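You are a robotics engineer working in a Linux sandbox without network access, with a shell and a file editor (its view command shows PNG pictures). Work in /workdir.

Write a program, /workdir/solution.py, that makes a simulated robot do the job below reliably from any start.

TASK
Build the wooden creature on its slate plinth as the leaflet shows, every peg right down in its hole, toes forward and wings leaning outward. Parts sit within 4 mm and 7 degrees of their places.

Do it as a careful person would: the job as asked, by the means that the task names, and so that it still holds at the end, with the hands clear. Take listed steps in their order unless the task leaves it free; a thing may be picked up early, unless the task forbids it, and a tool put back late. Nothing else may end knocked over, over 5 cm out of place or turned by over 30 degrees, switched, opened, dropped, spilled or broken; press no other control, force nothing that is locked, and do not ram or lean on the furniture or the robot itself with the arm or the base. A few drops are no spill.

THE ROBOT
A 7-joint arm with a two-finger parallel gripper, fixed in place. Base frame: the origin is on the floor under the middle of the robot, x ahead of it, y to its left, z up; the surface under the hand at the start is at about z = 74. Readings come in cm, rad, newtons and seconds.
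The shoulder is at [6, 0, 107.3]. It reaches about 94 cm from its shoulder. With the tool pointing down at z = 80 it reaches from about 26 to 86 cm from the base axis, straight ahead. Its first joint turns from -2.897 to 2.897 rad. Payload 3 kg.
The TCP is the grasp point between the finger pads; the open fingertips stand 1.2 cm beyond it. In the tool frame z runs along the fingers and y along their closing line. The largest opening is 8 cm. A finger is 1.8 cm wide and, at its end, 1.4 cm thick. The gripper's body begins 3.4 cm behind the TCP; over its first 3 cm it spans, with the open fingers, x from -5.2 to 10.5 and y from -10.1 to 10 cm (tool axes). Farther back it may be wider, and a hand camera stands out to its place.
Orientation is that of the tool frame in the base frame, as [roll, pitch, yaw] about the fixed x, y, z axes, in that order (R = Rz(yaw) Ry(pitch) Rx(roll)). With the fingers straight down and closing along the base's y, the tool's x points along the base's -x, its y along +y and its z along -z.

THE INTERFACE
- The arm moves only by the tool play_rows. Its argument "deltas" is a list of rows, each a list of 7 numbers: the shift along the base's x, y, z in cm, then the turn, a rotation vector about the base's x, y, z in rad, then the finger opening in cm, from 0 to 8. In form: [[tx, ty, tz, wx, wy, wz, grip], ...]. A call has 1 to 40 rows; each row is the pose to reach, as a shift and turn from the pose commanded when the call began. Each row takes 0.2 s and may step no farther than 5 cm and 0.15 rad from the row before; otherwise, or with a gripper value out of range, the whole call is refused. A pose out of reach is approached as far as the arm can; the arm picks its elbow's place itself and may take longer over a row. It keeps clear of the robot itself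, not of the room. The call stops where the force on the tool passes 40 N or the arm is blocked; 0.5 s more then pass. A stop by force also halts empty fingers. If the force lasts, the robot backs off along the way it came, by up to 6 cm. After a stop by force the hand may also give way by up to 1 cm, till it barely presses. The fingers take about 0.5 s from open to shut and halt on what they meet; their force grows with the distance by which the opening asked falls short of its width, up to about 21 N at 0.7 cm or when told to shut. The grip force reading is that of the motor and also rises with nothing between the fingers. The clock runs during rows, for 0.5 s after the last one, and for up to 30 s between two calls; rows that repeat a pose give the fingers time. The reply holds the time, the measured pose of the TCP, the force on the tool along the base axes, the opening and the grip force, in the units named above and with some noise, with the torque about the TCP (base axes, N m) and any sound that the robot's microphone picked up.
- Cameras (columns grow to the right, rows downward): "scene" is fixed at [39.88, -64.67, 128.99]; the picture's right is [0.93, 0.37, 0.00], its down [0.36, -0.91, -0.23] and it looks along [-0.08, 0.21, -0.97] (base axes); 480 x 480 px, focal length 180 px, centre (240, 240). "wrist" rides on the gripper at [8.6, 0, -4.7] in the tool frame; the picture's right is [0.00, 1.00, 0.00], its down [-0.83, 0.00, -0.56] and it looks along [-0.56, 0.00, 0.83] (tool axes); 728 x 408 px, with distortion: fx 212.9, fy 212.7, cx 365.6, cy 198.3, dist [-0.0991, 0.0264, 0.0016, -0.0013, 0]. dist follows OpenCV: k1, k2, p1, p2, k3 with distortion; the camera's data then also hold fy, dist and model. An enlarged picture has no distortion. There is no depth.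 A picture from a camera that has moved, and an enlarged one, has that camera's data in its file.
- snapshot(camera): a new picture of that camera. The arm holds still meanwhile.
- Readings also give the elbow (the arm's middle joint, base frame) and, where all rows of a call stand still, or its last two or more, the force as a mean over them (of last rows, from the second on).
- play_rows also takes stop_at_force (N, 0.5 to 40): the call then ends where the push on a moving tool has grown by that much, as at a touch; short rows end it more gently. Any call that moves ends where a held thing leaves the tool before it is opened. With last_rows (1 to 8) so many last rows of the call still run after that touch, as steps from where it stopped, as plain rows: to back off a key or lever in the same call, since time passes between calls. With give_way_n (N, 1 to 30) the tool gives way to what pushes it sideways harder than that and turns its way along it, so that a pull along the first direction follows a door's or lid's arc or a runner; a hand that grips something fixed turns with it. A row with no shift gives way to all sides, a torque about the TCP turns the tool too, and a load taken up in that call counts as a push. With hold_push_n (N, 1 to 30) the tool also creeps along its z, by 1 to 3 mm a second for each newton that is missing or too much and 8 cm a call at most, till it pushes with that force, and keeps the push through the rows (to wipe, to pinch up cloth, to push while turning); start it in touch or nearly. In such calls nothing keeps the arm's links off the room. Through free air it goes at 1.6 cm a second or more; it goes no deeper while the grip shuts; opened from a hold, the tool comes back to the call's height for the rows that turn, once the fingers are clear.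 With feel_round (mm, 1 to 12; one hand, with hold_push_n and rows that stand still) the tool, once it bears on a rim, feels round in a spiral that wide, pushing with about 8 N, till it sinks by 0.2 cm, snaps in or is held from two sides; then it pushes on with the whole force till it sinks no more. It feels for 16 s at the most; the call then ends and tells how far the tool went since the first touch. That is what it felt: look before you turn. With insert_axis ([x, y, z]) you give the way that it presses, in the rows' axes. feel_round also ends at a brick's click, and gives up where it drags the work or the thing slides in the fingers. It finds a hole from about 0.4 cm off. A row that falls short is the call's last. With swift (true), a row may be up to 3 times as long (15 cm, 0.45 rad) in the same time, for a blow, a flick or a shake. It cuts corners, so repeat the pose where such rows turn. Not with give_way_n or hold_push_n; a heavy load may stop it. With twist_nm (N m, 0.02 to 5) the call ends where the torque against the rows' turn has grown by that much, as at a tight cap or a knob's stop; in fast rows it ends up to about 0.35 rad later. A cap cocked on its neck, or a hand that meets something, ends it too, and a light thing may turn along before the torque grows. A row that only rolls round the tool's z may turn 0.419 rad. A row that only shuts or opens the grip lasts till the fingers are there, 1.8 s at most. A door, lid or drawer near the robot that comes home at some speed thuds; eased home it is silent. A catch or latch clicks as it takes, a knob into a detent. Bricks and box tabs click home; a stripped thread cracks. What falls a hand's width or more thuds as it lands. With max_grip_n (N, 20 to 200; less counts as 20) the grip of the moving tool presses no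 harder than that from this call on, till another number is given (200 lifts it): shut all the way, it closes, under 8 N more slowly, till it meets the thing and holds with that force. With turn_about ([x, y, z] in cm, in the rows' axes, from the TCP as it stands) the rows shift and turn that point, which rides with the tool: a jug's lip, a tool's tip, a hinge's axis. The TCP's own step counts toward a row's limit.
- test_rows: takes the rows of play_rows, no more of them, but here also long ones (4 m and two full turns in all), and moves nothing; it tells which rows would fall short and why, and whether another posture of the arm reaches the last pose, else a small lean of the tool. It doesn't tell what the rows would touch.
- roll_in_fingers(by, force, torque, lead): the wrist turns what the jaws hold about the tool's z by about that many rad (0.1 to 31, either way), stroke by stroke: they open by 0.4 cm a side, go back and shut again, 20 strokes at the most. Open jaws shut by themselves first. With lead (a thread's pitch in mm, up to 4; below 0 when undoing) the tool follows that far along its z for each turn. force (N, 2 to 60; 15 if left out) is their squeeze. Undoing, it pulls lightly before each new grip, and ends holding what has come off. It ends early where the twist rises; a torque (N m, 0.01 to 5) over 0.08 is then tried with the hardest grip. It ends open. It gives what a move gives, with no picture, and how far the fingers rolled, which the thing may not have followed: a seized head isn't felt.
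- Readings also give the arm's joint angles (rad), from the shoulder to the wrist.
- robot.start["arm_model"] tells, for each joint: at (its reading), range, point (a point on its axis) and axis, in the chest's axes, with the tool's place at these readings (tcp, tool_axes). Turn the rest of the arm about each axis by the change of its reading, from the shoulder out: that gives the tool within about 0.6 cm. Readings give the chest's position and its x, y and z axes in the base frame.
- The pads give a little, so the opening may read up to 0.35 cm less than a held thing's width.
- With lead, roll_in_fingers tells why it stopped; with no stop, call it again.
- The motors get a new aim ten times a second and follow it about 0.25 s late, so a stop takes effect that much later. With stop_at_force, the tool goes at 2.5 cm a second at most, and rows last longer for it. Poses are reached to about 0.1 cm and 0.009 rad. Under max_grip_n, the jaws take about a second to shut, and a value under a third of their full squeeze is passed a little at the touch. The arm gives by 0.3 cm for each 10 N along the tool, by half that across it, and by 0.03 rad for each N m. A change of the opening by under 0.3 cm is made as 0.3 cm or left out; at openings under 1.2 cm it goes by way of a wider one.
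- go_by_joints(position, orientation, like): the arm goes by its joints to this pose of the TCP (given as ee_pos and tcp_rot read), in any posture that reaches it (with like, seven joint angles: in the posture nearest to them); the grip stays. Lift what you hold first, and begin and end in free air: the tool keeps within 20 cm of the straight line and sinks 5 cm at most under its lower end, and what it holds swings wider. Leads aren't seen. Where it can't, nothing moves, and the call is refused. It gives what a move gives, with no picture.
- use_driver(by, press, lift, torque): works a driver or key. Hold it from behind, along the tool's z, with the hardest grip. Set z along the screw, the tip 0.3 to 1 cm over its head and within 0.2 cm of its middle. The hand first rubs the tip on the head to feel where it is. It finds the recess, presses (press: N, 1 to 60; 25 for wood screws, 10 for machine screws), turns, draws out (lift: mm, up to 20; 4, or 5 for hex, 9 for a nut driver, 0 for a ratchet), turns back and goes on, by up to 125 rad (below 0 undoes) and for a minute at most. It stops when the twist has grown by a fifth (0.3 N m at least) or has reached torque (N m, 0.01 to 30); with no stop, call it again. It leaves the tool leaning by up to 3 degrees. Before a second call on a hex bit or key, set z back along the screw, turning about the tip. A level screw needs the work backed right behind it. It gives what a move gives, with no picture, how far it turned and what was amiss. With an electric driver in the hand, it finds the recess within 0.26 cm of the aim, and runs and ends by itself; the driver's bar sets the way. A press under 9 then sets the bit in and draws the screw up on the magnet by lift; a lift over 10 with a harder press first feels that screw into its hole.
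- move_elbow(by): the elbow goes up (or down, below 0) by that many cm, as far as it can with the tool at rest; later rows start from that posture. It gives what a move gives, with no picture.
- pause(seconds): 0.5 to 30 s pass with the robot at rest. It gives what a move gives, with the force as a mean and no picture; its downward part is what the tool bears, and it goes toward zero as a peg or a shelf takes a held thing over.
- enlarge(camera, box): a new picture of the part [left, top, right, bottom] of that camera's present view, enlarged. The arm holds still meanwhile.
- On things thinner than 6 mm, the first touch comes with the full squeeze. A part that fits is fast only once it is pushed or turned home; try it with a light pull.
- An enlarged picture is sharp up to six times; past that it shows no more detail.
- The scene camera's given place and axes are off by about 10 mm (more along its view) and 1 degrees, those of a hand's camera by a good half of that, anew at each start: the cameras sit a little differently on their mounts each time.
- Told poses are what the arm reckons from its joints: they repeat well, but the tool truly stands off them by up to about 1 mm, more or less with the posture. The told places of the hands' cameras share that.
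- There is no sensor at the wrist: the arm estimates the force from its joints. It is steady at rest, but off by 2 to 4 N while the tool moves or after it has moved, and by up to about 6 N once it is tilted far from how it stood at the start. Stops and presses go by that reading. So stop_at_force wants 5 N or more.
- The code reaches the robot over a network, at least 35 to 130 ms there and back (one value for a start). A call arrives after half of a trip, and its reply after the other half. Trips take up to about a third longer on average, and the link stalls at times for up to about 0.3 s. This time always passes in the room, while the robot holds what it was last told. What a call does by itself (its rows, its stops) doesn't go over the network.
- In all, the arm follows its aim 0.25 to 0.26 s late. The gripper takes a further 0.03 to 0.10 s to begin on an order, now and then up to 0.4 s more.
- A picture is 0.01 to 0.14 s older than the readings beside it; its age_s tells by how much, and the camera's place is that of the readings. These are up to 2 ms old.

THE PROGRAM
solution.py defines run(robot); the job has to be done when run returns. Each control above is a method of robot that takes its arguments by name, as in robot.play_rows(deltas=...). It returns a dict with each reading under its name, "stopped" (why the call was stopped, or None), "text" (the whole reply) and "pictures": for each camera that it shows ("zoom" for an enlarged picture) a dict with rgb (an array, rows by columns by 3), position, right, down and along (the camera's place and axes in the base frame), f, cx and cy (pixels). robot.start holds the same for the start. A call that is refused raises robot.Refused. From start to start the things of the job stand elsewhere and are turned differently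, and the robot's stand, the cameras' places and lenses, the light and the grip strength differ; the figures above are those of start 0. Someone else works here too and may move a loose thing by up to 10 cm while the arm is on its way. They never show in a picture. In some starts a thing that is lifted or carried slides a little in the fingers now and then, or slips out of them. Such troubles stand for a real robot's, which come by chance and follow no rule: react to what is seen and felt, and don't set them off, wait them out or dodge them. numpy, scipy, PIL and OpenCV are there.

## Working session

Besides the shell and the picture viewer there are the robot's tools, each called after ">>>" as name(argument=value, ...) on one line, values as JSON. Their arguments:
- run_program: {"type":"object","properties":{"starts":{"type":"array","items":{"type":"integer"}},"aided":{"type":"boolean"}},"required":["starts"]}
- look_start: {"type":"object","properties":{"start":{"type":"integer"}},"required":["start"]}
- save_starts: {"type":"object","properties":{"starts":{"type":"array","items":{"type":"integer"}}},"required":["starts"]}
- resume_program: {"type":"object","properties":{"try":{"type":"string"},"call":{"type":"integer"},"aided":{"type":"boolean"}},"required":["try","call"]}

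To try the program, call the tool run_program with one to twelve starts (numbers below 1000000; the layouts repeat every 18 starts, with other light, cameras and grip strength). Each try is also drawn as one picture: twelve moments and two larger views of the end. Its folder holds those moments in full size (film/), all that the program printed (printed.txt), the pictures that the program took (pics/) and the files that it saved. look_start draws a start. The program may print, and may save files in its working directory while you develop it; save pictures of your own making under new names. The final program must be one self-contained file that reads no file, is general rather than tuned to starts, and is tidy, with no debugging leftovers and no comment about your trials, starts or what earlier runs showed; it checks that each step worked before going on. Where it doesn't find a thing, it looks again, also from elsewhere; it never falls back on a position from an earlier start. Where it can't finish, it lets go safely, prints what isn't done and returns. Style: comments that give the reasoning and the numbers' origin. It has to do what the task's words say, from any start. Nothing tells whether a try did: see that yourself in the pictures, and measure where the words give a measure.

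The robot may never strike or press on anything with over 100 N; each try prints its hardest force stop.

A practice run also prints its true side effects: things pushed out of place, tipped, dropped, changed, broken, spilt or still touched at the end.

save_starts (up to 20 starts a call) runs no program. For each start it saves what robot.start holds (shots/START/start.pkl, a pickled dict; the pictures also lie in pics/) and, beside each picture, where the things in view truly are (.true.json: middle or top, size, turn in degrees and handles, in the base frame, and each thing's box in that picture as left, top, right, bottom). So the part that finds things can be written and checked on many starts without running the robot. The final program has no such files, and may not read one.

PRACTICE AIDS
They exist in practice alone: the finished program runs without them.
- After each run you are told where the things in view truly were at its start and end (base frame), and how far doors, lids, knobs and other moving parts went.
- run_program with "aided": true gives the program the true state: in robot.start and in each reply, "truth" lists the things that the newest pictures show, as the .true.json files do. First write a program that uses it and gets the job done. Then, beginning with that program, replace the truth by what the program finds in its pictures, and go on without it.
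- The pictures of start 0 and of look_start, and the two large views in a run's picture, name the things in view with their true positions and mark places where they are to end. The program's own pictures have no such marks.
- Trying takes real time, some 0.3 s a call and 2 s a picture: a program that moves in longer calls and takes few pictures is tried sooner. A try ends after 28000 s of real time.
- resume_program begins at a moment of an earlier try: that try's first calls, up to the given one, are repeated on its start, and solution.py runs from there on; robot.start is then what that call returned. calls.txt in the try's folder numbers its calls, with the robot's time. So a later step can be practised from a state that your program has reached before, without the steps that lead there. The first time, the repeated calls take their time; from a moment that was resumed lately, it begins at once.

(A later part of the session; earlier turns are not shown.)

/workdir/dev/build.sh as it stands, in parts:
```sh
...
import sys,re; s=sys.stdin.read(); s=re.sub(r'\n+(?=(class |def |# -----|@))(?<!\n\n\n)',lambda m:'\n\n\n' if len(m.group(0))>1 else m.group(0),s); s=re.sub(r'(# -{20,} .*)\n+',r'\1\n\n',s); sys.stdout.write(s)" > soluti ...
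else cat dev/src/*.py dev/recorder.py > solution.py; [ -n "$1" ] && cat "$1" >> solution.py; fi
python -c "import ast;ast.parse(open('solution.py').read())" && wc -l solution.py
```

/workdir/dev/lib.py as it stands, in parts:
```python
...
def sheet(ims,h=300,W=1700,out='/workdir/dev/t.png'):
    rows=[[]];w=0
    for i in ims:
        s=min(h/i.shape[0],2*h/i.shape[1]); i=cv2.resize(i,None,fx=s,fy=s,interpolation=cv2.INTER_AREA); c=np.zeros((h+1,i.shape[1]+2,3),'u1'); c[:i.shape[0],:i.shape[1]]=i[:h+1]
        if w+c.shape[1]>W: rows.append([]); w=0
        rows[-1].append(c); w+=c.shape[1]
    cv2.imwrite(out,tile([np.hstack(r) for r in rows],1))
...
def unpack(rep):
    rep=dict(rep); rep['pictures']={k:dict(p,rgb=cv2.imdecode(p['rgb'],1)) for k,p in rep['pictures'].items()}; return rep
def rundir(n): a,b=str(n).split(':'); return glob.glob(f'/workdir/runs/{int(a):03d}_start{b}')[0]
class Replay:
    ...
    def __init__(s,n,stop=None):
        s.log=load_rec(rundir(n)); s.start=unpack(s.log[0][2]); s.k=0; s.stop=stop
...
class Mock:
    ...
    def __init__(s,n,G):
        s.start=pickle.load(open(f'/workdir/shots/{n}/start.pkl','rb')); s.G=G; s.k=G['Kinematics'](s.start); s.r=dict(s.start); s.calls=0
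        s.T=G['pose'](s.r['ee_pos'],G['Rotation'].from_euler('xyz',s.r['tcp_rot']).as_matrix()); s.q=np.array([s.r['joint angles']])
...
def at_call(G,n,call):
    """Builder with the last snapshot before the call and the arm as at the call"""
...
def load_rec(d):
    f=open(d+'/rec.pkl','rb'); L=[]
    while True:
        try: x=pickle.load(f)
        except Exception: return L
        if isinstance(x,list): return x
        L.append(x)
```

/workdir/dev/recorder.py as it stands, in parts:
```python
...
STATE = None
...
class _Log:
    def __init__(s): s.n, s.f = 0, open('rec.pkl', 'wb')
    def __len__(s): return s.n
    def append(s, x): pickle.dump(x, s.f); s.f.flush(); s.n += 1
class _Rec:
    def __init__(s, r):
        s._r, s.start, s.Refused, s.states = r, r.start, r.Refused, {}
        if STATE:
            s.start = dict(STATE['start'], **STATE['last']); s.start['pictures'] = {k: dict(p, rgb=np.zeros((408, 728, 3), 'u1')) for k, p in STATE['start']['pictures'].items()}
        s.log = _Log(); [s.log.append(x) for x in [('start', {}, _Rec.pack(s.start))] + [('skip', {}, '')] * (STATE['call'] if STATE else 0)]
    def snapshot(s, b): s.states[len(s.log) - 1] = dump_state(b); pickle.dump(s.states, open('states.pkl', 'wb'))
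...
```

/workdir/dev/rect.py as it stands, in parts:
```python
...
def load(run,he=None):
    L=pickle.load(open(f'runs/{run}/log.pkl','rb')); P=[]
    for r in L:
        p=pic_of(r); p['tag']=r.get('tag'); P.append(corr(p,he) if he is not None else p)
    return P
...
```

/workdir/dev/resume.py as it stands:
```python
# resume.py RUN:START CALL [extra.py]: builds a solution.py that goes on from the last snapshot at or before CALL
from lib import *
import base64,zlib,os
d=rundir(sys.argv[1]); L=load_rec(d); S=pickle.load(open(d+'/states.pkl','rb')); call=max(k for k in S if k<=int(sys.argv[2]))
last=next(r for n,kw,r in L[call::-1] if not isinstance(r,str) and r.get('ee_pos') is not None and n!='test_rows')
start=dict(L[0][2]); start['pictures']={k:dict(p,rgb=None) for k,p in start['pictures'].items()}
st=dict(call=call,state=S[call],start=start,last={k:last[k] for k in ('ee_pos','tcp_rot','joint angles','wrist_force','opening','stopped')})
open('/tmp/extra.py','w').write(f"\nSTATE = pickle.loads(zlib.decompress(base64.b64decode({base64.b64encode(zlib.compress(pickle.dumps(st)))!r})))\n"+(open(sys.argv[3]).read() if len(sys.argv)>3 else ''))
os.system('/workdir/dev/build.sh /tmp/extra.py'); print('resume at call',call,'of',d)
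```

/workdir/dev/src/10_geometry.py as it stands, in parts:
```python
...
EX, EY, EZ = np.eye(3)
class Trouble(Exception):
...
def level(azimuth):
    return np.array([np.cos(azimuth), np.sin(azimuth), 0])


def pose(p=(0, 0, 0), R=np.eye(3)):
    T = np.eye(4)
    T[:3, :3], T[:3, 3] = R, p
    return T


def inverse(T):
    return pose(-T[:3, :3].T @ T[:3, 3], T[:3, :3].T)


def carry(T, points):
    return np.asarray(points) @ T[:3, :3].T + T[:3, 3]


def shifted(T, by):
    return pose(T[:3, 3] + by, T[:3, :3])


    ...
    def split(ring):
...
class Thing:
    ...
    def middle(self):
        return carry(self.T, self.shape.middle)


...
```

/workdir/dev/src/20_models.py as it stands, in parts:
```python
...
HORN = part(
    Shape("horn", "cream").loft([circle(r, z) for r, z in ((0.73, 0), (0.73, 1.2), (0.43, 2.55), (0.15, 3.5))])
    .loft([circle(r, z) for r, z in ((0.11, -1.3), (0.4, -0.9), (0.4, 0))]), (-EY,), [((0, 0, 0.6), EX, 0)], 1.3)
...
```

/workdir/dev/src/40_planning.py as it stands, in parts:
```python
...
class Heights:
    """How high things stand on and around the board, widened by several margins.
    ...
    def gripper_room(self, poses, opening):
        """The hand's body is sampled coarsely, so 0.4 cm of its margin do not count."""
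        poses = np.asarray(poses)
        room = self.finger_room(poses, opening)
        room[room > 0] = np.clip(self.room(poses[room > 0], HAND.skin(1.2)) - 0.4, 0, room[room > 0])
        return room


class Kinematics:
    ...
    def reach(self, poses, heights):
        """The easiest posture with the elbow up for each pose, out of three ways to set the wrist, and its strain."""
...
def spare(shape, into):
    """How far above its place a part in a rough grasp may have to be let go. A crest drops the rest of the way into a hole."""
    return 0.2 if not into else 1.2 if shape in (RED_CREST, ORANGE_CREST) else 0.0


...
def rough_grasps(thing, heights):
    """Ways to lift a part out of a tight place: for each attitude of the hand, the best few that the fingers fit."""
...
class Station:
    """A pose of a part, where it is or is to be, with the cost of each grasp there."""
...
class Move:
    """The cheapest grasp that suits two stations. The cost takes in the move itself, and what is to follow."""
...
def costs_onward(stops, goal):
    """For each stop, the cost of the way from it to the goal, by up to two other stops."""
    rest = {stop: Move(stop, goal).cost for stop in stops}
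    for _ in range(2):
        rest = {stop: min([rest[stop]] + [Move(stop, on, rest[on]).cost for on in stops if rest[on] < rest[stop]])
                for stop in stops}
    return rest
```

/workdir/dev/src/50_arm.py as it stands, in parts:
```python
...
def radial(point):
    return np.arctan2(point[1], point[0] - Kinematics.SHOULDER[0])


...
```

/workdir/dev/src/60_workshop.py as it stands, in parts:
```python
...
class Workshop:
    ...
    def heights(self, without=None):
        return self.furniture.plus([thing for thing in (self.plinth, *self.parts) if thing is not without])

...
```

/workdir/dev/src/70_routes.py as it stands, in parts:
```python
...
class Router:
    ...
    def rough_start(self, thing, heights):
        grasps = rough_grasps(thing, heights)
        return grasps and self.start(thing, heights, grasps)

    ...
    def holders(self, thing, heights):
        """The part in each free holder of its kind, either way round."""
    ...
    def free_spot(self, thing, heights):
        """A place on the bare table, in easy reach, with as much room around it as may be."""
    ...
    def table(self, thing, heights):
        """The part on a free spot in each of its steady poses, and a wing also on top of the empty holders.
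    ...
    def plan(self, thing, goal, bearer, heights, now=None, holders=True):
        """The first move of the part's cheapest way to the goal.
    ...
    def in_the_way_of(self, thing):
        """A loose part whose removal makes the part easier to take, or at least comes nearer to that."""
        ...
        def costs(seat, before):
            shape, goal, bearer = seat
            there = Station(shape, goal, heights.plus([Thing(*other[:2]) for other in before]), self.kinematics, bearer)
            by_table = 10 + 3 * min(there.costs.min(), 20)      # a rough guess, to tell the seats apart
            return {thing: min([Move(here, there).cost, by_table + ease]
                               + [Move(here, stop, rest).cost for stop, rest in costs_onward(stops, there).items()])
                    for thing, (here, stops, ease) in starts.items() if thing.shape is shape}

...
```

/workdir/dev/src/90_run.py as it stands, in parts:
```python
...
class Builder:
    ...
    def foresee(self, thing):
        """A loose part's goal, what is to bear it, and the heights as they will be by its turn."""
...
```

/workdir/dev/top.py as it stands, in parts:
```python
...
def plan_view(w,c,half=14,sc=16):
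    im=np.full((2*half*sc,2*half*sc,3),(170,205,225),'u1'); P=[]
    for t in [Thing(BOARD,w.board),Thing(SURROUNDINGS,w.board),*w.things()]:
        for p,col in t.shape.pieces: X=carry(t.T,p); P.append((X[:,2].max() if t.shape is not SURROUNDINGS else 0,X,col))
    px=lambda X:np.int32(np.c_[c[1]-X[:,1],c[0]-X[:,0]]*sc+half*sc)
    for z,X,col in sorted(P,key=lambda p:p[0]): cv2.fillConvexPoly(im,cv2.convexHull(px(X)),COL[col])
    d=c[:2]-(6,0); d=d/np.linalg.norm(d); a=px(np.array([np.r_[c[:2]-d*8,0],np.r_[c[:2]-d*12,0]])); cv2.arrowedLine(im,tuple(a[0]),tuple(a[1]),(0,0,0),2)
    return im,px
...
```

```bash
cd /workdir; ls -la runs/033_start44 runs/033_start52 runs/033_start53 runs/033_start37; ls runs | tail -40; free -m; nproc; cat dev/lib.py
```

```text
runs/033_start37:
total 1348
drwxr-xr-x   2 agent agent    4096 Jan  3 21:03 .
drwxr-xr-x 103 agent agent    4096 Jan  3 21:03 ..
-rw-r--r--   1 agent agent   29068 Jan  1  1970 calls.txt
-rw-r--r--   1 agent agent 1130056 Jan  1  1970 film.png
-rw-r--r--   1 agent agent    5772 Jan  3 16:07 grasps.pkl
-rw-r--r--   1 agent agent   33821 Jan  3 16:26 log.txt
-rw-r--r--   1 agent agent     904 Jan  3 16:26 printed.txt
-rw-r--r--   1 agent agent  139905 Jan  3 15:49 solution.py
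-rw-r--r--   1 agent agent   12325 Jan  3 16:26 states.pkl

runs/033_start44:
total 1468
drwxr-xr-x   2 agent agent    4096 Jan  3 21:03 .
drwxr-xr-x 103 agent agent    4096 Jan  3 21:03 ..
-rw-r--r--   1 agent agent   34326 Jan  1  1970 calls.txt
-rw-r--r--   1 agent agent 1242584 Jan  1  1970 film.png
-rw-r--r--   1 agent agent    7374 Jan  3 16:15 grasps.pkl
-rw-r--r--   1 agent agent   39873 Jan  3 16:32 log.txt
-rw-r--r--   1 agent agent     802 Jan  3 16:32 printed.txt
-rw-r--r--   1 agent agent  139905 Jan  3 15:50 solution.py
-rw-r--r--   1 agent agent   15579 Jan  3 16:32 states.pkl

runs/033_start52:
total 1432
drwxr-xr-x   2 agent agent    4096 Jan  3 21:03 .
drwxr-xr-x 103 agent agent    4096 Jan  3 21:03 ..
-rw-r--r--   1 agent agent   32345 Jan  1  1970 calls.txt
-rw-r--r--   1 agent agent 1218670 Jan  1  1970 film.png
-rw-r--r--   1 agent agent    6974 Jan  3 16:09 grasps.pkl
-rw-r--r--   1 agent agent   32461 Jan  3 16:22 log.txt
-rw-r--r--   1 agent agent     894 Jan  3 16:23 printed.txt
-rw-r--r--   1 agent agent  139905 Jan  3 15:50 solution.py
-rw-r--r--   1 agent agent   13727 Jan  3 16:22 states.pkl

runs/033_start53:
total 1400
drwxr-xr-x   2 agent agent    4096 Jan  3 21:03 .
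drwxr-xr-x 103 agent agent    4096 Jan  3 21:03 ..
-rw-r--r--   1 agent agent   58167 Jan  1  1970 calls.txt
-rw-r--r--   1 agent agent 1144344 Jan  1  1970 film.png
-rw-r--r--   1 agent agent    9372 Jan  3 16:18 grasps.pkl
-rw-r--r--   1 agent agent   43699 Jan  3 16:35 log.txt
-rw-r--r--   1 agent agent     990 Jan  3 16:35 printed.txt
-rw-r--r--   1 agent agent  139905 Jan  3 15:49 solution.py
-rw-r--r--   1 agent agent   11230 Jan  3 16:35 states.pkl
026_start23
027_start23
028_start17
029_start11
029_start13
029_start14
029_start15
029_start17
029_start2
029_start3
029_start5
029_start7
029_start9
030_start0
030_start1
030_start13
030_start14
030_start17
030_start2
030_start3
030_start4
030_start5
030_start6
030_start7
030_start8
031_start16
031_start3
031_start6
032_start19
032_start28
032_start32
032_start34
032_start35
032_start42
033_start37
033_start40
033_start41
033_start44
033_start52
033_start53
               total        used        free      shared  buff/cache   available
Mem:            3987         321        3162          13         730        3666
Swap:              0           0           0
2
import sys,glob,pickle
sys.path.insert(0,'/workdir/dev')
def src(*pre):
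    g={"OFFLINE":1}
    for f in sorted(glob.glob('/workdir/dev/src/*.py')):
        if not pre or f.split('/')[-1][:2] in pre: exec(compile(open(f).read(),f,'exec'),g)
    return {k:v for k,v in g.items() if not k.startswith('__')}
import numpy as np, cv2
np.set_printoptions(suppress=True,linewidth=200,precision=3)
from rect import tile
def pics(run):
    L=pickle.load(open(f'/workdir/runs/{run}/log.pkl','rb')); P=[]
    for r in L:
        p=list(r['pictures'].values())[0]; p['tag']=r.get('tag'); p['q']=r.get('q'); P.append(p)
    return P
def overlay(G,view,items,reach=.1,sc=1.5,crop=True,pad=25):
    im=np.clip(cv2.resize(view.rgb,None,fx=sc,fy=sc)*1.3,0,255).astype('u1')[...,::-1].copy(); U=[]
    for shape,T in items:
        k,at,found,n,w=G['match_edges'](view,shape,T,reach); u=view.project(G['carry'](T,at))[0]; U.append(u)
        for a,b,ww in zip(u,found,w):
            ok=ww>.3 and np.linalg.norm(a-b)*view.project(T[:3,3])[1]/view.f<.06
            cv2.circle(im,tuple(((a+.5)*sc*16-8).astype(int)),20,(0,255,0) if ok else (0,0,255),-1,cv2.LINE_AA,4)
    U=np.vstack(U)
    if crop and len(U):
        a=np.maximum((U.min(0)*sc-pad).astype(int),0); b=(U.max(0)*sc+pad).astype(int); im=im[a[1]:b[1],a[0]:b[0]]
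    return im
def sheet(ims,h=300,W=1700,out='/workdir/dev/t.png'):
    rows=[[]];w=0
    for i in ims:
        s=min(h/i.shape[0],2*h/i.shape[1]); i=cv2.resize(i,None,fx=s,fy=s,interpolation=cv2.INTER_AREA); c=np.zeros((h+1,i.shape[1]+2,3),'u1'); c[:i.shape[0],:i.shape[1]]=i[:h+1]
        if w+c.shape[1]>W: rows.append([]); w=0
        rows[-1].append(c); w+=c.shape[1]
    cv2.imwrite(out,tile([np.hstack(r) for r in rows],1))
class Refused(Exception): pass
class Done(BaseException): pass
def unpack(rep):
    rep=dict(rep); rep['pictures']={k:dict(p,rgb=cv2.imdecode(p['rgb'],1)) for k,p in rep['pictures'].items()}; return rep
def rundir(n): a,b=str(n).split(':'); return glob.glob(f'/workdir/runs/{int(a):03d}_start{b}')[0]
class Replay:
    Refused=Refused
    def __init__(s,n,stop=None):
        s.log=load_rec(rundir(n)); s.start=unpack(s.log[0][2]); s.k=0; s.stop=stop
    def __getattr__(s,n):
        def f(**kw):
            s.k+=1
            if s.k>=len(s.log) or (s.stop and s.k>s.stop): raise Done()
            m,kw0,rep=s.log[s.k]
            if m!=n: print('DIVERGED at',s.k,n,m); raise Done()
            if isinstance(rep,str): raise Refused(rep)
            return unpack(rep)
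        return f
class Mock:
    """perfect kinematics, pictures are the start's"""
    Refused=Refused
    def __init__(s,n,G):
        s.start=pickle.load(open(f'/workdir/shots/{n}/start.pkl','rb')); s.G=G; s.k=G['Kinematics'](s.start); s.r=dict(s.start); s.calls=0
        s.T=G['pose'](s.r['ee_pos'],G['Rotation'].from_euler('xyz',s.r['tcp_rot']).as_matrix()); s.q=np.array([s.r['joint angles']])
    def rep(s):
        s.calls+=1; return dict(s.r,ee_pos=s.T[:3,3].tolist(),tcp_rot=s.G['Rotation'].from_matrix(s.T[:3,:3]).as_euler('xyz').tolist(),**{'joint angles':s.q[0].tolist()})
    def go(s,deltas):
        G=s.G; q=s.q; ok=True
        for d in deltas:
            T=G['pose'](s.T[:3,3]+d[:3],G['turn'](d[3:6])@s.T[:3,:3]); q,st=s.k.solve(T[None],q,10); ok&=bool(st[0])
        return T,q,ok
    def play_rows(s,deltas,**kw):
        assert 0<len(deltas)<=40
        P=[np.eye(4)]+[s.G['pose'](d[:3],s.G['turn'](d[3:6])) for d in deltas]
        for a,b in zip(P,P[1:]): d,w=s.G['apart'](a,b); assert d<=5 and w<=.15,(d,w)
        s.T,s.q,ok=s.go(deltas); s.r['opening']=deltas[-1][6]; return s.rep()
    def test_rows(s,deltas): s.calls+=1; return dict(text='ok' if s.go(deltas)[2] else 'would fall short')
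    def go_by_joints(s,position,orientation,like):
        G=s.G; s.T=G['pose'](position,G['Rotation'].from_euler('xyz',orientation).as_matrix()); s.q=np.array([like]); print('by joints'); return s.rep()
    def move_elbow(s,by): s.q=s.k.solve(s.T[None],s.q,20,True)[0]; return s.rep()
    def enlarge(s,camera,box): s.calls+=1; return dict(pictures=dict(zoom=s.start['pictures']['wrist']))

def truth(n):
    L=pickle.load(open('/workdir/dev/layouts.pkl','rb'))[int(str(n).split(':')[-1])%18]; return list(L.values())
def draw(G,view,things,sc=1,col=(255,255,255),im=None):
    if im is None: im=np.clip(cv2.resize(view.rgb,None,fx=sc,fy=sc)*1.3,0,255).astype('u1')[...,::-1].copy()
    for t in things:
        k,at,_=G['visible_edges'](view,t.shape,t.T); u=view.project(G['carry'](t.T,at))[0]
        for a in u: cv2.circle(im,tuple(((a+.5)*sc*16-8).astype(int)),9,col,-1,cv2.LINE_AA,4)
    return im
def report(G,shop,n):
    T=truth(n)
    for p in shop.parts:
        d,t=min(((np.linalg.norm(p.middle-t['centre']),t) for t in T),key=lambda x:x[0]); tilt=np.degrees(np.arccos(p.T[2,2]))
        bad=d>.35 or p.shape.name not in t['name'] or abs(tilt-t['tilt'])>5
        if bad or getattr(p,'score',1)<.6: print('  ',p.shape.name,p.middle.round(1),'score',round(getattr(p,'score',0),2),'|',t['name'],round(d,2),'tilt',round(tilt),t['tilt'],'BAD' if bad else '')
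    print(n,'lacking',[s.name for s in shop.lacking(shop.parts)])
def mockshop(G,k):
    d=pickle.load(open(f'/workdir/dev/lay_{k}.pkl','rb')); W=G['Workshop']; w=W.__new__(W); w.arm=G['Arm'](Mock(k,G)); w.camera=G["Camera"](w.arm); w.parts=[]; w.shaken=False; w.set_board(d['board'])
    S={s.name:s for s in G['KIT']}; w.parts=[G['Thing'](S[n],T,None if h is None else w.holders[h]) for n,T,h in d['parts']]; return w
def at_call(G,n,call):
    """Builder with the last snapshot before the call and the arm as at the call"""
    d=rundir(n); L=load_rec(d); S=pickle.load(open(d+'/states.pkl','rb')); c=max(k for k in S if k<call); s=S[c]
    R=Replay.__new__(Replay); R.log=L; R.start=unpack(L[0][2]); R.k=call; R.stop=None
    W=G['Workshop']; w=W.__new__(W); w.arm=G['Arm'](R); w.camera=G["Camera"](w.arm); w.parts=[]; w.shaken=False; w.set_board(s['board']); w.plinth.T=s['plinth']
    w.camera.mount,w.camera.grey,w.camera.told=s['mount'],s['grey'],s['told']; N={x.name:x for x in G['KIT']}; seats=[x for st in G['STEPS'] for x in st]
    w.parts=[G['Thing'](N[p[0]],p[1]) for p in s['parts']]; T=w.things(); b=G['Builder'](w)
    for t,p in zip(w.parts,s['parts']):
        t.into,t.seat=None if p[2] is None else T[p[2]],None if p[3] is None else seats[p[3]]
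        if p[4]: b.checked.add(t)
    nm,kw,r=next(x for x in L[call::-1] if not isinstance(x[2],str) and x[2].get('ee_pos') is not None and x[0]!='test_rows')
    w.arm.note(r); w.arm.grip=kw['deltas'][-1][6] if 'deltas' in kw else r['opening']
    return b

def load_rec(d):
    f=open(d+'/rec.pkl','rb'); L=[]
    while True:
        try: x=pickle.load(f)
        except Exception: return L
        if isinstance(x,list): return x
        L.append(x)
```

```bash
cd /workdir; ls -la runs/*/rec.pkl | awk '{print $5,$9}' | tail -70; ls shots | tr '\n' ' '; df -h . | tail -1; for s in 37 44 52 53; do cat runs/033_start$s/printed.txt; done; head -5 runs/033_start44/calls.txt
```

```text
855656 runs/011_start3/rec.pkl
6527960 runs/012_start0/rec.pkl
7442536 runs/012_start1/rec.pkl
757923 runs/012_start10/rec.pkl
8216008 runs/012_start3/rec.pkl
18158391 runs/013_start3/rec.pkl
20996628 runs/015_start2/rec.pkl
17660514 runs/015_start4/rec.pkl
2651150 runs/016_start11/rec.pkl
8089330 runs/016_start12/rec.pkl
7701858 runs/016_start13/rec.pkl
6437110 runs/016_start14/rec.pkl
7827619 runs/016_start15/rec.pkl
7951821 runs/016_start16/rec.pkl
7291204 runs/016_start17/rec.pkl
6389158 runs/016_start5/rec.pkl
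6892887 runs/016_start6/rec.pkl
6316639 runs/016_start7/rec.pkl
8348576 runs/016_start8/rec.pkl
7481424 runs/016_start9/rec.pkl
14270981 runs/019_start13/rec.pkl
31500652 runs/021_start26/rec.pkl
11740620 runs/029_start11/rec.pkl
9560285 runs/029_start13/rec.pkl
8896823 runs/029_start14/rec.pkl
9718423 runs/029_start15/rec.pkl
10997275 runs/029_start17/rec.pkl
13871245 runs/029_start2/rec.pkl
12253393 runs/029_start3/rec.pkl
8760892 runs/029_start5/rec.pkl
8683244 runs/029_start7/rec.pkl
13170148 runs/029_start9/rec.pkl
11641954 runs/030_start0/rec.pkl
15058777 runs/030_start1/rec.pkl
19509455 runs/030_start13/rec.pkl
14969269 runs/030_start14/rec.pkl
16787110 runs/030_start17/rec.pkl
16415520 runs/030_start2/rec.pkl
14678145 runs/030_start3/rec.pkl
13201088 runs/030_start4/rec.pkl
11389771 runs/030_start5/rec.pkl
12442080 runs/030_start6/rec.pkl
11299755 runs/030_start7/rec.pkl
14939816 runs/030_start8/rec.pkl
21568796 runs/031_start16/rec.pkl
22988345 runs/031_start3/rec.pkl
18150662 runs/031_start6/rec.pkl
0 1 10 1001 11 12 13 14 15 16 17 18 19 2 20 21 22 23 24 25 26 27 28 29 3 30 31 32 33 34 35 4 5 50003 6 7 8 9 /dev/vda        252G  2.3G   79G   3% /
Setback: the front leg is no longer where it was
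Setback: there is no way to take the right wing to its seat
Setback: there is no way to take the right wing to its seat
Setback: there is no way to take the right wing to its seat
Setback: there is no way to take the right wing to its seat
Setback: there is no way to take the right wing to its seat
Setback: there is no way to take the right wing to its seat
Setback: there is no way to take the right wing to its seat
Setback: there is no way to take the right wing to its seat
Setback: there is no way to take the right wing to its seat
Setback: there is no way to take the right wing to its seat
Setback: there is no way to take the right wing to its seat
Setback: there is no way to take the right wing to its seat
Setback: there is no way to take the right wing to its seat
Not built in: right wing, ruff, head, horn, horn.
wall 2223 cpu 500 MB 396
Setback: the front leg is no longer where it was
Setback: there is no way to take the horn to its seat
Setback: there is no way to take the horn to its seat
Setback: there is no way to take the horn to its seat
Setback: there is no way to take the horn to its seat
Setback: there is no way to take the horn to its seat
Setback: there is no way to take the horn to its seat
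Setback: there is no way to take the horn to its seat
Setback: there is no way to take the horn to its seat
Setback: there is no way to take the horn to its seat
Setback: there is no way to take the horn to its seat
Setback: there is no way to take the horn to its seat
Setback: there is no way to take the horn to its seat
Setback: there is no way to take the horn to its seat
Not built in: horn, horn.
wall 2567 cpu 603 MB 410
Setback: the arm was stopped on its way (stopped in row 4: the held thing left the tool; the commanded pose is now the measured one)
Setback: the arm was stopped on its way (stopped in row 17: the held thing left the tool; the commanded pose is now the measured one)
Setback: the fingers did not close on the right wing as they should
Setback: the right wing is not where it was
Setback: the right wing is not where it was
Setback: the right wing is not where it was
Setback: the right wing is not where it was
Setback: the right wing is not where it was
Setback: the right wing is not where it was
Setback: the right wing is not where it was
Setback: the right wing is not where it was
Setback: the right wing is not where it was
Setback: the right wing is not where it was
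Setback: the right wing is not where it was
Not built in: right wing, ruff, head, horn, horn.
wall 1978 cpu 398 MB 392
Setback: the front leg slipped out of the fingers
Setback: the arm was stopped on its way (stopped in row 5: the held thing left the tool; the commanded pose is now the measured one)
Setback: the arm was stopped on its way up (stopped in row 7: the held thing left the tool; the commanded pose is now the measured one)
Setback: the left wing slipped out of the fingers
Setback: the arm was stopped on its way (stopped in row 25: the held thing left the tool; the commanded pose is now the measured one)
Setback: the right wing slipped out of the fingers
Setback: the red crest is not to be found
Setback: the red crest is not to be found
Setback: the red crest is not to be found
Setback: the red crest is not to be found
Setback: the red crest is not to be found
Setback: the red crest is not to be found
Setback: the red crest is not to be found
Setback: the red crest is not to be found
Not built in: red crest, orange crest, right wing, ruff, head, horn, horn.
wall 2765 cpu 380 MB 384
1 0.8 s test_rows
2 4.4 s play_rows
3 4.5 s enlarge
4 4.8 s test_rows
5 6.5 s play_rows
```

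>>> save_starts(starts=[37,44,52,53])

```text
shots/37: start.pkl, pics/000_scene.true.json, pics/000_wrist.true.json
shots/44: start.pkl, pics/000_scene.true.json, pics/000_wrist.true.json
shots/52: start.pkl, pics/000_scene.true.json, pics/000_wrist.true.json
shots/53: start.pkl, pics/000_scene.true.json, pics/000_wrist.true.json
```

```bash
cd /workdir/dev; python - <<'E'
s=open('recorder.py').read()
s=s.replace("""    def __init__(s): s.n, s.f = 0, open('rec.pkl', 'wb')""","""    def __init__(s): s.n, s.k, s.f = 0, 0, open('rec.pkl', 'wb')""")
s=s.replace("""    def append(s, x): pickle.dump(x, s.f); s.f.flush(); s.n += 1""","""    def append(s, x):
        if s.f.tell() > 30e6: s.f.close(); s.k += 1; s.f = open(f'rec_{s.k:02d}.pkl', 'wb')
        pickle.dump(x, s.f); s.f.flush(); s.n += 1""")
s=s.replace("""s.start = dict(STATE['start'], **STATE['last']);""","""last = r.start if r.start.get('ee_pos') is not None and r.start.get('joint angles') is not None else r.pause(seconds=0.5); s.extra = last is not r.start
            s.start = dict(STATE['start'], **{k: last[k] for k in ('ee_pos','tcp_rot','joint angles','wrist_force','opening','stopped')});""")
s=s.replace("""(STATE['call'] if STATE else 0)""","""(STATE['call'] + s.extra if STATE else 0)""")
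open('recorder.py','w').write(s)
s=open('resume.py').read()
s=s.replace("L=load_rec(d); ","").replace("""last=next(r for n,kw,r in L[call::-1] if not isinstance(r,str) and r.get('ee_pos') is not None and n!='test_rows')
start=dict(L[0][2]);""","""start=dict(start_of(sys.argv[1]));""").replace(""",last={k:last[k] for k in ('ee_pos','tcp_rot','joint angles','wrist_force','opening','stopped')}""","")
open('resume.py','w').write(s)
s=open('lib.py').read()
s=s[:s.index('def load_rec')]+'''def load_rec(d,first=False):
    L=[]
    for name in glob.glob(d+'/rec.pkl')+sorted(glob.glob(d+'/rec_*.pkl')):
        f=open(name,'rb')
        while True:
            try: x=pickle.load(f)
            except Exception: break
            if isinstance(x,list): return x
            L.append(x)
            if first: return L
    return L
def start_of(n):
    L=load_rec(rundir(n),True)
    return unpack(L[0][2]) if L else pickle.load(open(f"/workdir/shots/{str(n).split(':')[1]}/start.pkl",'rb'))
'''
s=s.replace("R.start=unpack(L[0][2]); R.k=call","R.start=start_of(n); R.k=call").replace("    nm,kw,r=next(x for x in L[call::-1]","    if not L: return b\n    nm,kw,r=next(x for x in L[call::-1]")
open('lib.py','w').write(s)
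E
cat > v9.py <<'E'
from top import *
b=at_call(G,'33:44',899); w=b.shop; R=b.router; K=w.arm.kinematics
t=max([t for t in w.parts if t.shape is HORN],key=lambda t:t.middle[0])
H=w.heights(without=t); print(t.middle, carry(inverse(w.board),t.middle), carry(inverse(w.board),K.SHOULDER))
g=rough_grasps(t,H); tools=t.T@g.poses
tilt=np.arccos(-tools[:,2,2]); roll=abs(tools[:,2,1]); ok=roll<.55
room=np.min([H.gripper_room(tools@pose((0,0,-bk)),g.widths+.6) for bk in (0,1.5,4)],0)
print(len(tools),ok.sum(),(ok&(room>0)).sum())
E0=Heights(w.board,[])
k=np.flatnonzero(ok)[::3]; q,s=K.reach(tools[k],E0); print('reach free',np.isfinite(s).sum(),'of',len(k),'with room',(np.isfinite(s)&(room[k]>0)).sum())
s2=K.reach(tools[k],H)[1]; print('reach',np.isfinite(s2).sum(),(np.isfinite(s2)&(room[k]>0)).sum())
out=level(radial(t.middle))
for i in np.argsort(s)[:400:12]:
    T=tools[k[i]]; print(round(s[i],2),round(s2[i],2),room[k[i]],'cost',g.costs[k[i]].round(2),'w',g.widths[k[i]].round(2),'z',T[:3,2],'y',T[:3,1],'x',T[:3,0],'outtilt',np.degrees(np.arcsin(T[:3,2]@out)).round())
E
OMP_NUM_THREADS=1 python v9.py
```

```text
[79.489 43.902 75.632] [ 16.936 -21.045   0.976] [-26.901  52.483  32.645]
9276 9276 735
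reach free 141 of 3092 with room 80
reach 0 0
0.03 inf 0.25 cost 2.04 w 4.78 z [ 0.507  0.248 -0.826] y [ 0.439 -0.898 -0.001] x [0.742 0.362 0.564] outtilt 34.0
0.11 inf 0.0 cost 3.0 w 4.72 z [ 0.592  0.421 -0.687] y [-0.433  0.885  0.17 ] x [-0.68  -0.197 -0.706] outtilt 46.0
0.17 inf 0.1 cost 2.28 w 4.72 z [ 0.563  0.035 -0.826] y [ 0.062 -0.998 -0.   ] x [0.824 0.051 0.564] outtilt 30.0
0.33 inf 0.09999999999999998 cost 2.8 w 1.48 z [ 0.226  0.441 -0.868] y [0.926 0.181 0.333] x [-0.304  0.879  0.368] outtilt 25.0
0.52 inf 0.0 cost 0.97 w 4.81 z [ 0.679  0.228 -0.697] y [ 0.318 -0.948 -0.001] x [0.661 0.221 0.717] outtilt 44.0
0.67 inf 0.1 cost 2.56 w 1.53 z [ 0.282  0.258 -0.924] y [-0.926 -0.181 -0.333] x [ 0.253 -0.949 -0.188] outtilt 22.0
0.8 inf 0.0 cost 2.22 w 1.42 z [ 0.09   0.749 -0.657] y [-0.926 -0.181 -0.333] x [ 0.368 -0.638 -0.677] outtilt 27.0
1.02 inf 0.25 cost 3.27 w 1.43 z [ 0.299  0.147 -0.943] y [0.847 0.414 0.333] x [-0.439  0.898  0.001] outtilt 19.0
1.18 inf 0.25 cost 3.03 w 0.87 z [ 0.38  -0.035 -0.924] y [-0.847 -0.414 -0.333] x [ 0.371 -0.91   0.187] outtilt 18.0
1.53 inf 0.0 cost 2.97 w 1.66 z [ 0.104  0.573 -0.813] y [-0.984 -0.061 -0.168] x [ 0.146 -0.818 -0.557] outtilt 22.0
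1.85 inf 0.5 cost 1.88 w 4.8 z [ 0.381  0.075 -0.921] y [-0.192  0.981  0.001] x [-0.904 -0.176 -0.389] outtilt 21.0
2.3 inf 0.0 cost 3.52 w 1.8 z [ 0.111  0.554 -0.825] y [-0.98   0.199  0.001] x [-0.164 -0.809 -0.565] outtilt 22.0
inf inf 0.0 cost 3.09 w 1.95 z [-0.606  0.168 -0.777] y [ 0.624  0.707 -0.334] x [-0.493  0.687  0.533] outtilt -26.0
inf inf 0.0 cost 3.04 w 1.89 z [-0.616  0.387 -0.686] y [ 0.652  0.739 -0.17 ] x [-0.441  0.552  0.708] outtilt -19.0
inf inf 0.0 cost 3.18 w 1.61 z [-0.579  0.245 -0.777] y [ 0.711  0.619 -0.334] x [-0.399  0.746  0.533] outtilt -22.0
inf inf 0.0 cost 2.18 w 4.72 z [-0.717 -0.044 -0.696] y [-0.062  0.998  0.   ] x [-0.695 -0.043  0.718] outtilt -40.0
inf inf 0.0 cost 3.58 w 2.04 z [ 0.126  0.369 -0.921] y [ 0.946 -0.325 -0.001] x [0.3   0.871 0.389] outtilt 17.0
inf inf 0.0 cost 2.66 w 4.68 z [-0.167 -0.109 -0.98 ] y [-0.553  0.833  0.001] x [-0.817 -0.542  0.199] outtilt -11.0
inf inf 0.0 cost 2.26 w 4.68 z [-0.001  0.    -1.   ] y [ 0.553 -0.833 -0.001] x [ 0.833  0.553 -0.001] outtilt -0.0
inf inf 0.0 cost 3.0 w 1.77 z [-0.158  0.608 -0.778] y [-0.924  0.187  0.334] x [-0.349 -0.771 -0.532] outtilt 10.0
inf inf 0.0 cost 3.25 w 1.87 z [-0.076  0.413 -0.908] y [-0.966  0.196  0.17 ] x [-0.248 -0.889 -0.384] outtilt 8.0
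inf inf 0.0 cost 3.09 w 1.72 z [ 0.026  0.389 -0.921] y [ 0.998 -0.069 -0.001] x [0.064 0.919 0.39 ] outtilt 13.0
inf inf 0.0 cost 3.54 w 1.63 z [ 0.128 -0.399 -0.908] y [-0.983  0.068 -0.168] x [-0.129 -0.914  0.384] outtilt -5.0
inf inf 0.0 cost 3.23 w 1.59 z [-0.183  0.732 -0.656] y [-0.94   0.065  0.334] x [-0.287 -0.678 -0.676] outtilt 13.0
inf inf 0.0 cost 2.98 w 1.71 z [-0.069  0.724 -0.686] y [-0.983  0.068  0.17 ] x [-0.17  -0.686 -0.707] outtilt 18.0
inf inf 0.0 cost 3.45 w 1.56 z [-0.04  -0.563 -0.826] y [-0.998  0.069  0.001] x [-0.056 -0.824  0.564] outtilt -19.0
inf inf 0.0 cost 3.13 w 1.77 z [-0.282 -0.699 -0.657] y [-0.94   0.065  0.334] x [ 0.191 -0.712  0.676] outtilt -37.0
inf inf 0.0 cost 3.07 w 1.7 z [-0.313  0.221 -0.924] y [-0.94   0.065  0.334] x [-0.134 -0.973 -0.188] outtilt -9.0
inf inf 0.0 cost 1.64 w 4.78 z [-0.645 -0.315 -0.696] y [-0.439  0.898  0.001] x [-0.625 -0.306  0.718] outtilt -46.0
inf inf 0.0 cost 1.24 w 4.78 z [-0.179 -0.087 -0.98 ] y [-0.439  0.898  0.001] x [-0.88  -0.43   0.199] outtilt -11.0
inf inf 0.5 cost 1.23 w 4.78 z [-0.001  0.    -1.   ] y [-0.439  0.898  0.001] x [-0.898 -0.439  0.001] outtilt -0.0
inf inf 0.25 cost 2.98 w 1.45 z [ 0.338 -0.178 -0.924] y [-0.941 -0.058 -0.333] x [-0.005 -0.982  0.187] outtilt 11.0
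inf inf 0.0 cost 2.82 w 1.33 z [-0.422  0.42  -0.803] y [ 0.87  -0.06  -0.489] x [0.253 0.906 0.34 ] outtilt -8.0
inf inf 0.0 cost 2.28 w 1.5 z [ 0.177 -0.188 -0.966] y [0.984 0.061 0.168] x [-0.027  0.98  -0.195] outtilt 3.0
```

```bash
cd /workdir/dev; grep -n "make way\|searched\|MOVE" ../runs/033_start44/log.txt | head -30; cat > v9.py <<'E'
from top import *
b=at_call(G,'33:44',53); w=b.shop; R=b.router; K=w.arm.kinematics
t=max([t for t in w.parts if t.shape is HORN],key=lambda t:t.middle[0])
H=w.heights(without=t); print(t.middle,t.T[:3,2], carry(inverse(w.board),t.middle), carry(inverse(w.board),K.SHOULDER))
for p in w.parts: print(p.shape.name,p.middle.round(1),carry(p.T,p.shape.corners)[:,2].max().round(1))
g=rough_grasps(t,H); tools=t.T@g.poses
tilt=np.arccos(-tools[:,2,2]); roll=abs(tools[:,2,1]); ok=roll<.55
room=np.min([H.gripper_room(tools@pose((0,0,-bk)),g.widths+.6) for bk in (0,1.5,4)],0)
print(len(tools),ok.sum(),(ok&(room>0)).sum())
E0=Heights(w.board,[])
k=np.flatnonzero(ok&(room>0)); q,s=K.reach(tools[k],E0); print('reach free',np.isfinite(s).sum(),'of',len(k),'with room',(np.isfinite(s)&(room[k]>0)).sum())
s2=K.reach(tools[k],H)[1]; print('reach',np.isfinite(s2).sum(),(np.isfinite(s2)&(room[k]>0)).sum())
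st=R.rough_start(t,H); print('station',np.isfinite(st.costs).sum(),(st.costs+g.costs).min())
goal,bearer,later=b.foresee(t)
print(R.plan(t,goal,bearer,later,H).dev, R.in_the_way_of(t))
sheet([plan_view(w,t.middle-(10,10,0),30,8)[0]],h=480)
E
OMP_NUM_THREADS=1 python v9.py
```

```text
2:[51] searched, lacking []
3:[51] make way? head 3.7 6.1
4:[51] make way? left wing 18.6 18.6
5:[51] make way? horn inf inf
17:[72] MOVE front leg 11.6 p-1 w2.7 g1.8 t23/23 c0.7/0.2 table
27:[93] searched, lacking []
31:[103] MOVE front leg 10.2 p-1 w6.9 g0.9 t0/1 c0.3/0.2 table
45:[135] MOVE front leg 9.9 p-1 w2.5 g1.5 t46/45 c0.9/0.5 holder
62:[172] MOVE front leg 3.0 p0 w2.4 g0.4 t2/2 c0.1/0.1 plinth
89:[230] MOVE front leg 11.2 p-1 w1.0 g1.7 t23/23 c0.8/0.7 table
106:[269] MOVE front leg 5.5 p0 w2.4 g1.1 t53/38 c1.5/0.4 plinth
125:[310] MOVE hind leg 3.1 p2 w1.4 g0.3 t15/15 c0.1/0.1 plinth
142:[358] MOVE hind leg 3.8 p3 w1.6 g1.2 t7/8 c0.1/0.1 plinth
157:[400] MOVE body 2.9 p0 w5.6 g0.3 t0/0 c0.1/0.1 plinth
175:[442] MOVE red crest 3.1 p0 w0.7 g0.3 t0/0 c0.1/0.1 body
192:[487] MOVE orange crest 3.3 p0 w0.7 g0.5 t0/0 c0.1/0.2 body
213:[538] MOVE tail 4.0 p0 w1.2 g0.8 t15/15 c0.5/0.3 body
236:[588] MOVE neck 6.1 p0 w1.0 g0.7 t45/45 c1.8/1.2 body
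255:[637] MOVE left wing 11.8 p-1 w4.3 g1.4 t35/42 c0.7/1.3 holder
273:[680] MOVE left wing 4.4 p0 w0.6 g1.3 t18/18 c0.3/0.3 body
296:[731] MOVE right wing 12.3 p-1 w4.3 g0.9 t11/26 c0.1/0.4 table
309:[767] MOVE right wing 8.5 p3 w4.2 g2.8 t61/45 c2.0/1.1 body
337:[817] MOVE ruff 3.3 p0 w5.2 g0.5 t0/0 c0.2/0.1 neck
353:[860] MOVE head 3.7 p0 w3.8 g0.4 t30/30 c0.4/0.3 neck
368:[899] MOVE horn inf p0 w1.5 g0.7 t90/0 cinf/inf head
384:[933] searched, lacking []
389:[946] MOVE horn inf p0 w1.5 g0.7 t90/0 cinf/inf head
409:[988] searched, lacking []
414:[999] MOVE horn inf p0 w1.5 g0.7 t90/0 cinf/inf head
434:[1039] searched, lacking []
[79.489 43.902 75.632] [ 0.3   -0.954  0.029] [ 16.936 -21.045   0.976] [-26.901  52.483  32.645]
body [56.   6.3 77.1] 79.7
front leg [69.5 58.8 75.4] 76.3
neck [78.3 48.9 75.9] 77.3
head [58.7 40.8 76.4] 78.2
hind leg [70.4 10.3 78.2] 81.6
front leg [73.2 38.3 75.4] 76.2
hind leg [66.2 27.7 78.2] 81.7
tail [75.  11.1 79.7] 84.7
left wing [80.4  8.8 74.9] 75.5
right wing [65.9 50.8 76.4] 77.9
red crest [65.  -5.1 77.2] 79.7
orange crest [56.  -5.6 76.6] 78.7
ruff [56.  52.4 76. ] 76.4
horn [42.8 58.  74.8] 75.6
horn [79.5 43.9 75.6] 76.4
7456 7456 334
reach free 95 of 334 with room 95
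reach 95 95
station 80 3.3888603592844637
inf p0 w1.5 g0.7 t88/0 cinf/inf head <Thing object at 0x7f6db8b10910>
```

View /workdir/dev/t.png

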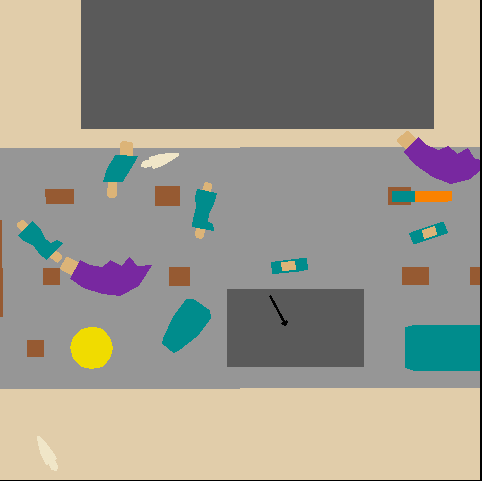

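```bash
cd /workdir/dev; cat > v9.py <<'E'
from top import *
b=at_call(G,'33:44',53); w=b.shop; R=b.router; K=w.arm.kinematics
t=max([t for t in w.parts if t.shape is HORN],key=lambda t:t.middle[0])
H=w.heights(without=t); print(t.T, HORN.rests)
goal,bearer,later=b.foresee(t)
th=Station(HORN,goal,later,K,bearer); print(np.isfinite(th.costs).sum(),th.costs.min())
hs=R.holders(t,later); ts=R.table(t,later); print(len(hs),len(ts),R.free_spot(t,later))
on=costs_onward(hs+ts,th); print(list(on.values()))
st=R.rough_start(t,H)
for s in hs+ts:
    there=Station(HORN,shifted(s.T,spare(HORN,s.into)*EZ),later,K,s.into,st.grasps,st.costs+st.grasps.costs)
    print(Move(st,there).dev)
E
OMP_NUM_THREADS=1 python v9.py
```

```text
[[ 0.928  0.221  0.3   79.16 ]
 [ 0.284  0.099 -0.954 44.951]
 [-0.241  0.97   0.029 75.599]
 [ 0.     0.     0.     1.   ]] [array([ 0.156, -0.988, -0.   ])]
542 0.20000000206289922
2 8 [40.45  36.932 74.   ]
[np.float64(3.838722035126793), np.float64(4.0294839941486), np.float64(5.7802967752003305), np.float64(5.774732918433889), np.float64(6.232994055149662), np.float64(9.80284495171583), np.float64(5.813870177980647), np.float64(5.780945946826096), np.float64(5.7650496354094205), np.float64(5.761909193280369)]
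inf p-1 w4.8 g3.1 t0/88 cinf/inf holder
inf p-1 w4.8 g3.1 t0/88 cinf/inf holder
inf p-1 w4.8 g3.1 t0/5 cinf/inf table
inf p-1 w4.8 g3.1 t0/5 cinf/inf table
inf p-1 w4.8 g3.1 t0/5 cinf/inf table
inf p-1 w4.8 g3.1 t0/5 cinf/inf table
inf p-1 w4.8 g3.1 t0/5 cinf/inf table
inf p-1 w4.8 g3.1 t0/5 cinf/inf table
inf p-1 w4.8 g3.1 t0/5 cinf/inf table
inf p-1 w4.8 g3.1 t0/5 cinf/inf table
```

```bash
cd /workdir/dev; grep -n -A14 "^\[7[0-9][0-9]\]" ../runs/033_start37/log.txt | grep -v "elbow\|slid\|FOLLOW\|review" | cut -c1-200 | head -60; cat v2.py; python - <<'E'
import pickle
for s in (37,52,53): print(s,sorted(pickle.load(open(f'/workdir/runs/033_start{s}/states.pkl','rb'))))
E
```

```text
281:[703]   shoved ([-0.03, 0.01, -0.05], [0.003, 0.0, 0.006]) [-0.8 -2.1 -2.6] None
284:[717] inspect right wing 3 [('right wing', 0.89)]
285:[717]   moved by ([-1.15, 2.0, -3.11], [0.102, 0.12, -0.018]) [71.48 51.81 74.61]
286:[717] SHOVE right wing [63.9 56.8 75.6] [69.  56.8 75.6] 8
287:[722]   shoved ([-0.54, 0.05, -0.42], [-0.009, -0.0, 0.001]) [-0.1  0.4 -0.8] stopped in row 13: the force on the tool changed by as much as was asked; the commanded pose now lies on the row's lin
288:[732] inspect right wing 3 [('right wing', 0.91)]
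289:[732]   moved by ([-0.99, -0.09, 0.4], [-0.001, 0.07, 0.018]) [74.92 52.13 74.58]
290:[732] SHOVE right wing [65.2 56.8 75.6] [70.1 59.7 75.6] 8
292:[740]   shoved ([0.09, -0.01, -0.05], [0.006, -0.002, -0.001]) [-1.2 -0.5 -1.6] None
293:[745]     by way out
294:[748]     by joints
295:[749]     bend 0
296:[752]     by way out
297:[755]     by joints
298:[756]     bend 0
299:[758] inspect right wing 3 [('right wing', 0.93)]
300:[758]   moved by ([-1.29, -0.39, 1.42], [0.003, -0.398, -0.115]) [75.77 51.94 74.56]
301:[758] SHOVE right wing [66.  56.6 75.6] [71.3 56.6 75.6] 8
302:[763]   shoved ([0.02, -0.19, -0.05], [0.006, 0.003, -0.004]) [-5.1  1.2 -1.1] None
303:[768]     by way out
304:[771]     by joints
305:[772]     bend 0
306:[775]     by way out
307:[778]     by joints
308:[779]     bend 0
309:[781] inspect right wing 3 [('right wing', 0.72)]
310:[781]   moved by ([-1.55, -0.13, 0.33], [-0.009, 0.056, 0.086]) [79.62 51.27 74.69]
311:[781] MOVE right wing inf p0 w0.6 g1.4 t91/15 cinf/0.2 body
312:[781] TROUBLE there is no way to take the right wing to its seat
324-[806] searched, lacking []
325-[810]     by way out
326-[813]     by joints
327-[814]     bend 0
328-[817]     by way out
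329-[820]     by joints
330-[821]     bend 0
331-[823] inspect right wing 3 [('right wing', 0.7)]
332-[823]   moved by ([-0.02, -0.01, 0.0], [0.006, -0.008, 0.015]) [79.61 51.25 74.75]
333-[823] SHOVE right wing [70.4 52.9 76.2] [67.8 57.4 76.2] 8
334-[828]   shoved ([-0.05, -0.0, -0.02], [0.003, 0.001, -0.004]) [ 0.2 -0.7 -0.9] None
335-[833]     by way out
336-[836]     by joints
from top import *
import time
b=at_call(G,'32:19',1128); w=b.shop; R=b.router
t=[t for t in w.parts if t.shape is RIGHT_WING][0]
L=load_rec(rundir('32:19'))
V=[View(unpack(L[k][2])['pictures']['zoom'],w.camera.mount,w.camera.grey) for k in (1120,1123,1127)]
s2,t2=w.recognise([RIGHT_WING],t.middle,V,w.things(without=t))[0]; print(s2,t2.middle)
ims=[]
for T in (t.T,t2.T):
    t.T=T; H=w.heights(without=t); t0=time.time(); best=R.stroke(t); print('time',time.time()-t0); c=t.middle
    for o in R.dev_options[:7]:
        t.T=o[4]; e=R.ease(t,H); im,px=plan_view(w,c,10,12); t.T=T
        for X in t.shape.pieces: cv2.polylines(im,[cv2.convexHull(px(carry(T,X[0])))],True,(255,255,255))
        for P,col in ((o[1],(0,255,0)),(o[2],(0,0,255))):
            for F in finger_poses(o[3]): cv2.polylines(im,[cv2.convexHull(px(carry(P@F,FINGER.pieces[0][0])))],True,col)
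        cv2.putText(im,'%.1f e%.1f %s'%(o[0],e,'*'*(o[1] is best[0])),(5,20),0,.55,(0,0,0),2); ims.append(im)
sheet(ims,h=238)
37 [30, 53, 87, 164, 248, 296, 345, 388, 431, 476, 523, 599, 682, 805, 867, 906, 950, 990, 1055, 1088, 1128, 1171, 1213, 1253, 1290]
52 [30, 52, 128, 225, 268, 311, 364, 411, 460, 506, 552, 633, 722, 763, 833, 892, 951, 1010, 1075, 1137, 1197, 1261, 1322, 1382, 1442]
53 [35, 60, 142, 245, 371, 410, 452, 498, 543, 588, 634, 689, 743, 805, 850, 942, 1036, 1226, 1297, 1469, 1634, 1802, 1971, 2133, 2301, 2467]
```

```bash
cd /workdir/dev; OMP_NUM_THREADS=1 python top.py "1:wing" "0:wing" "2:wing" "3:wing" "4:wing" "5:wing" "6:wing" "7:wing" "8:wing" "9:wing" "12:wing" "13:wing" "14:wing" "15:wing" "16:wing" "17:wing"
```

```text
(no output)
```

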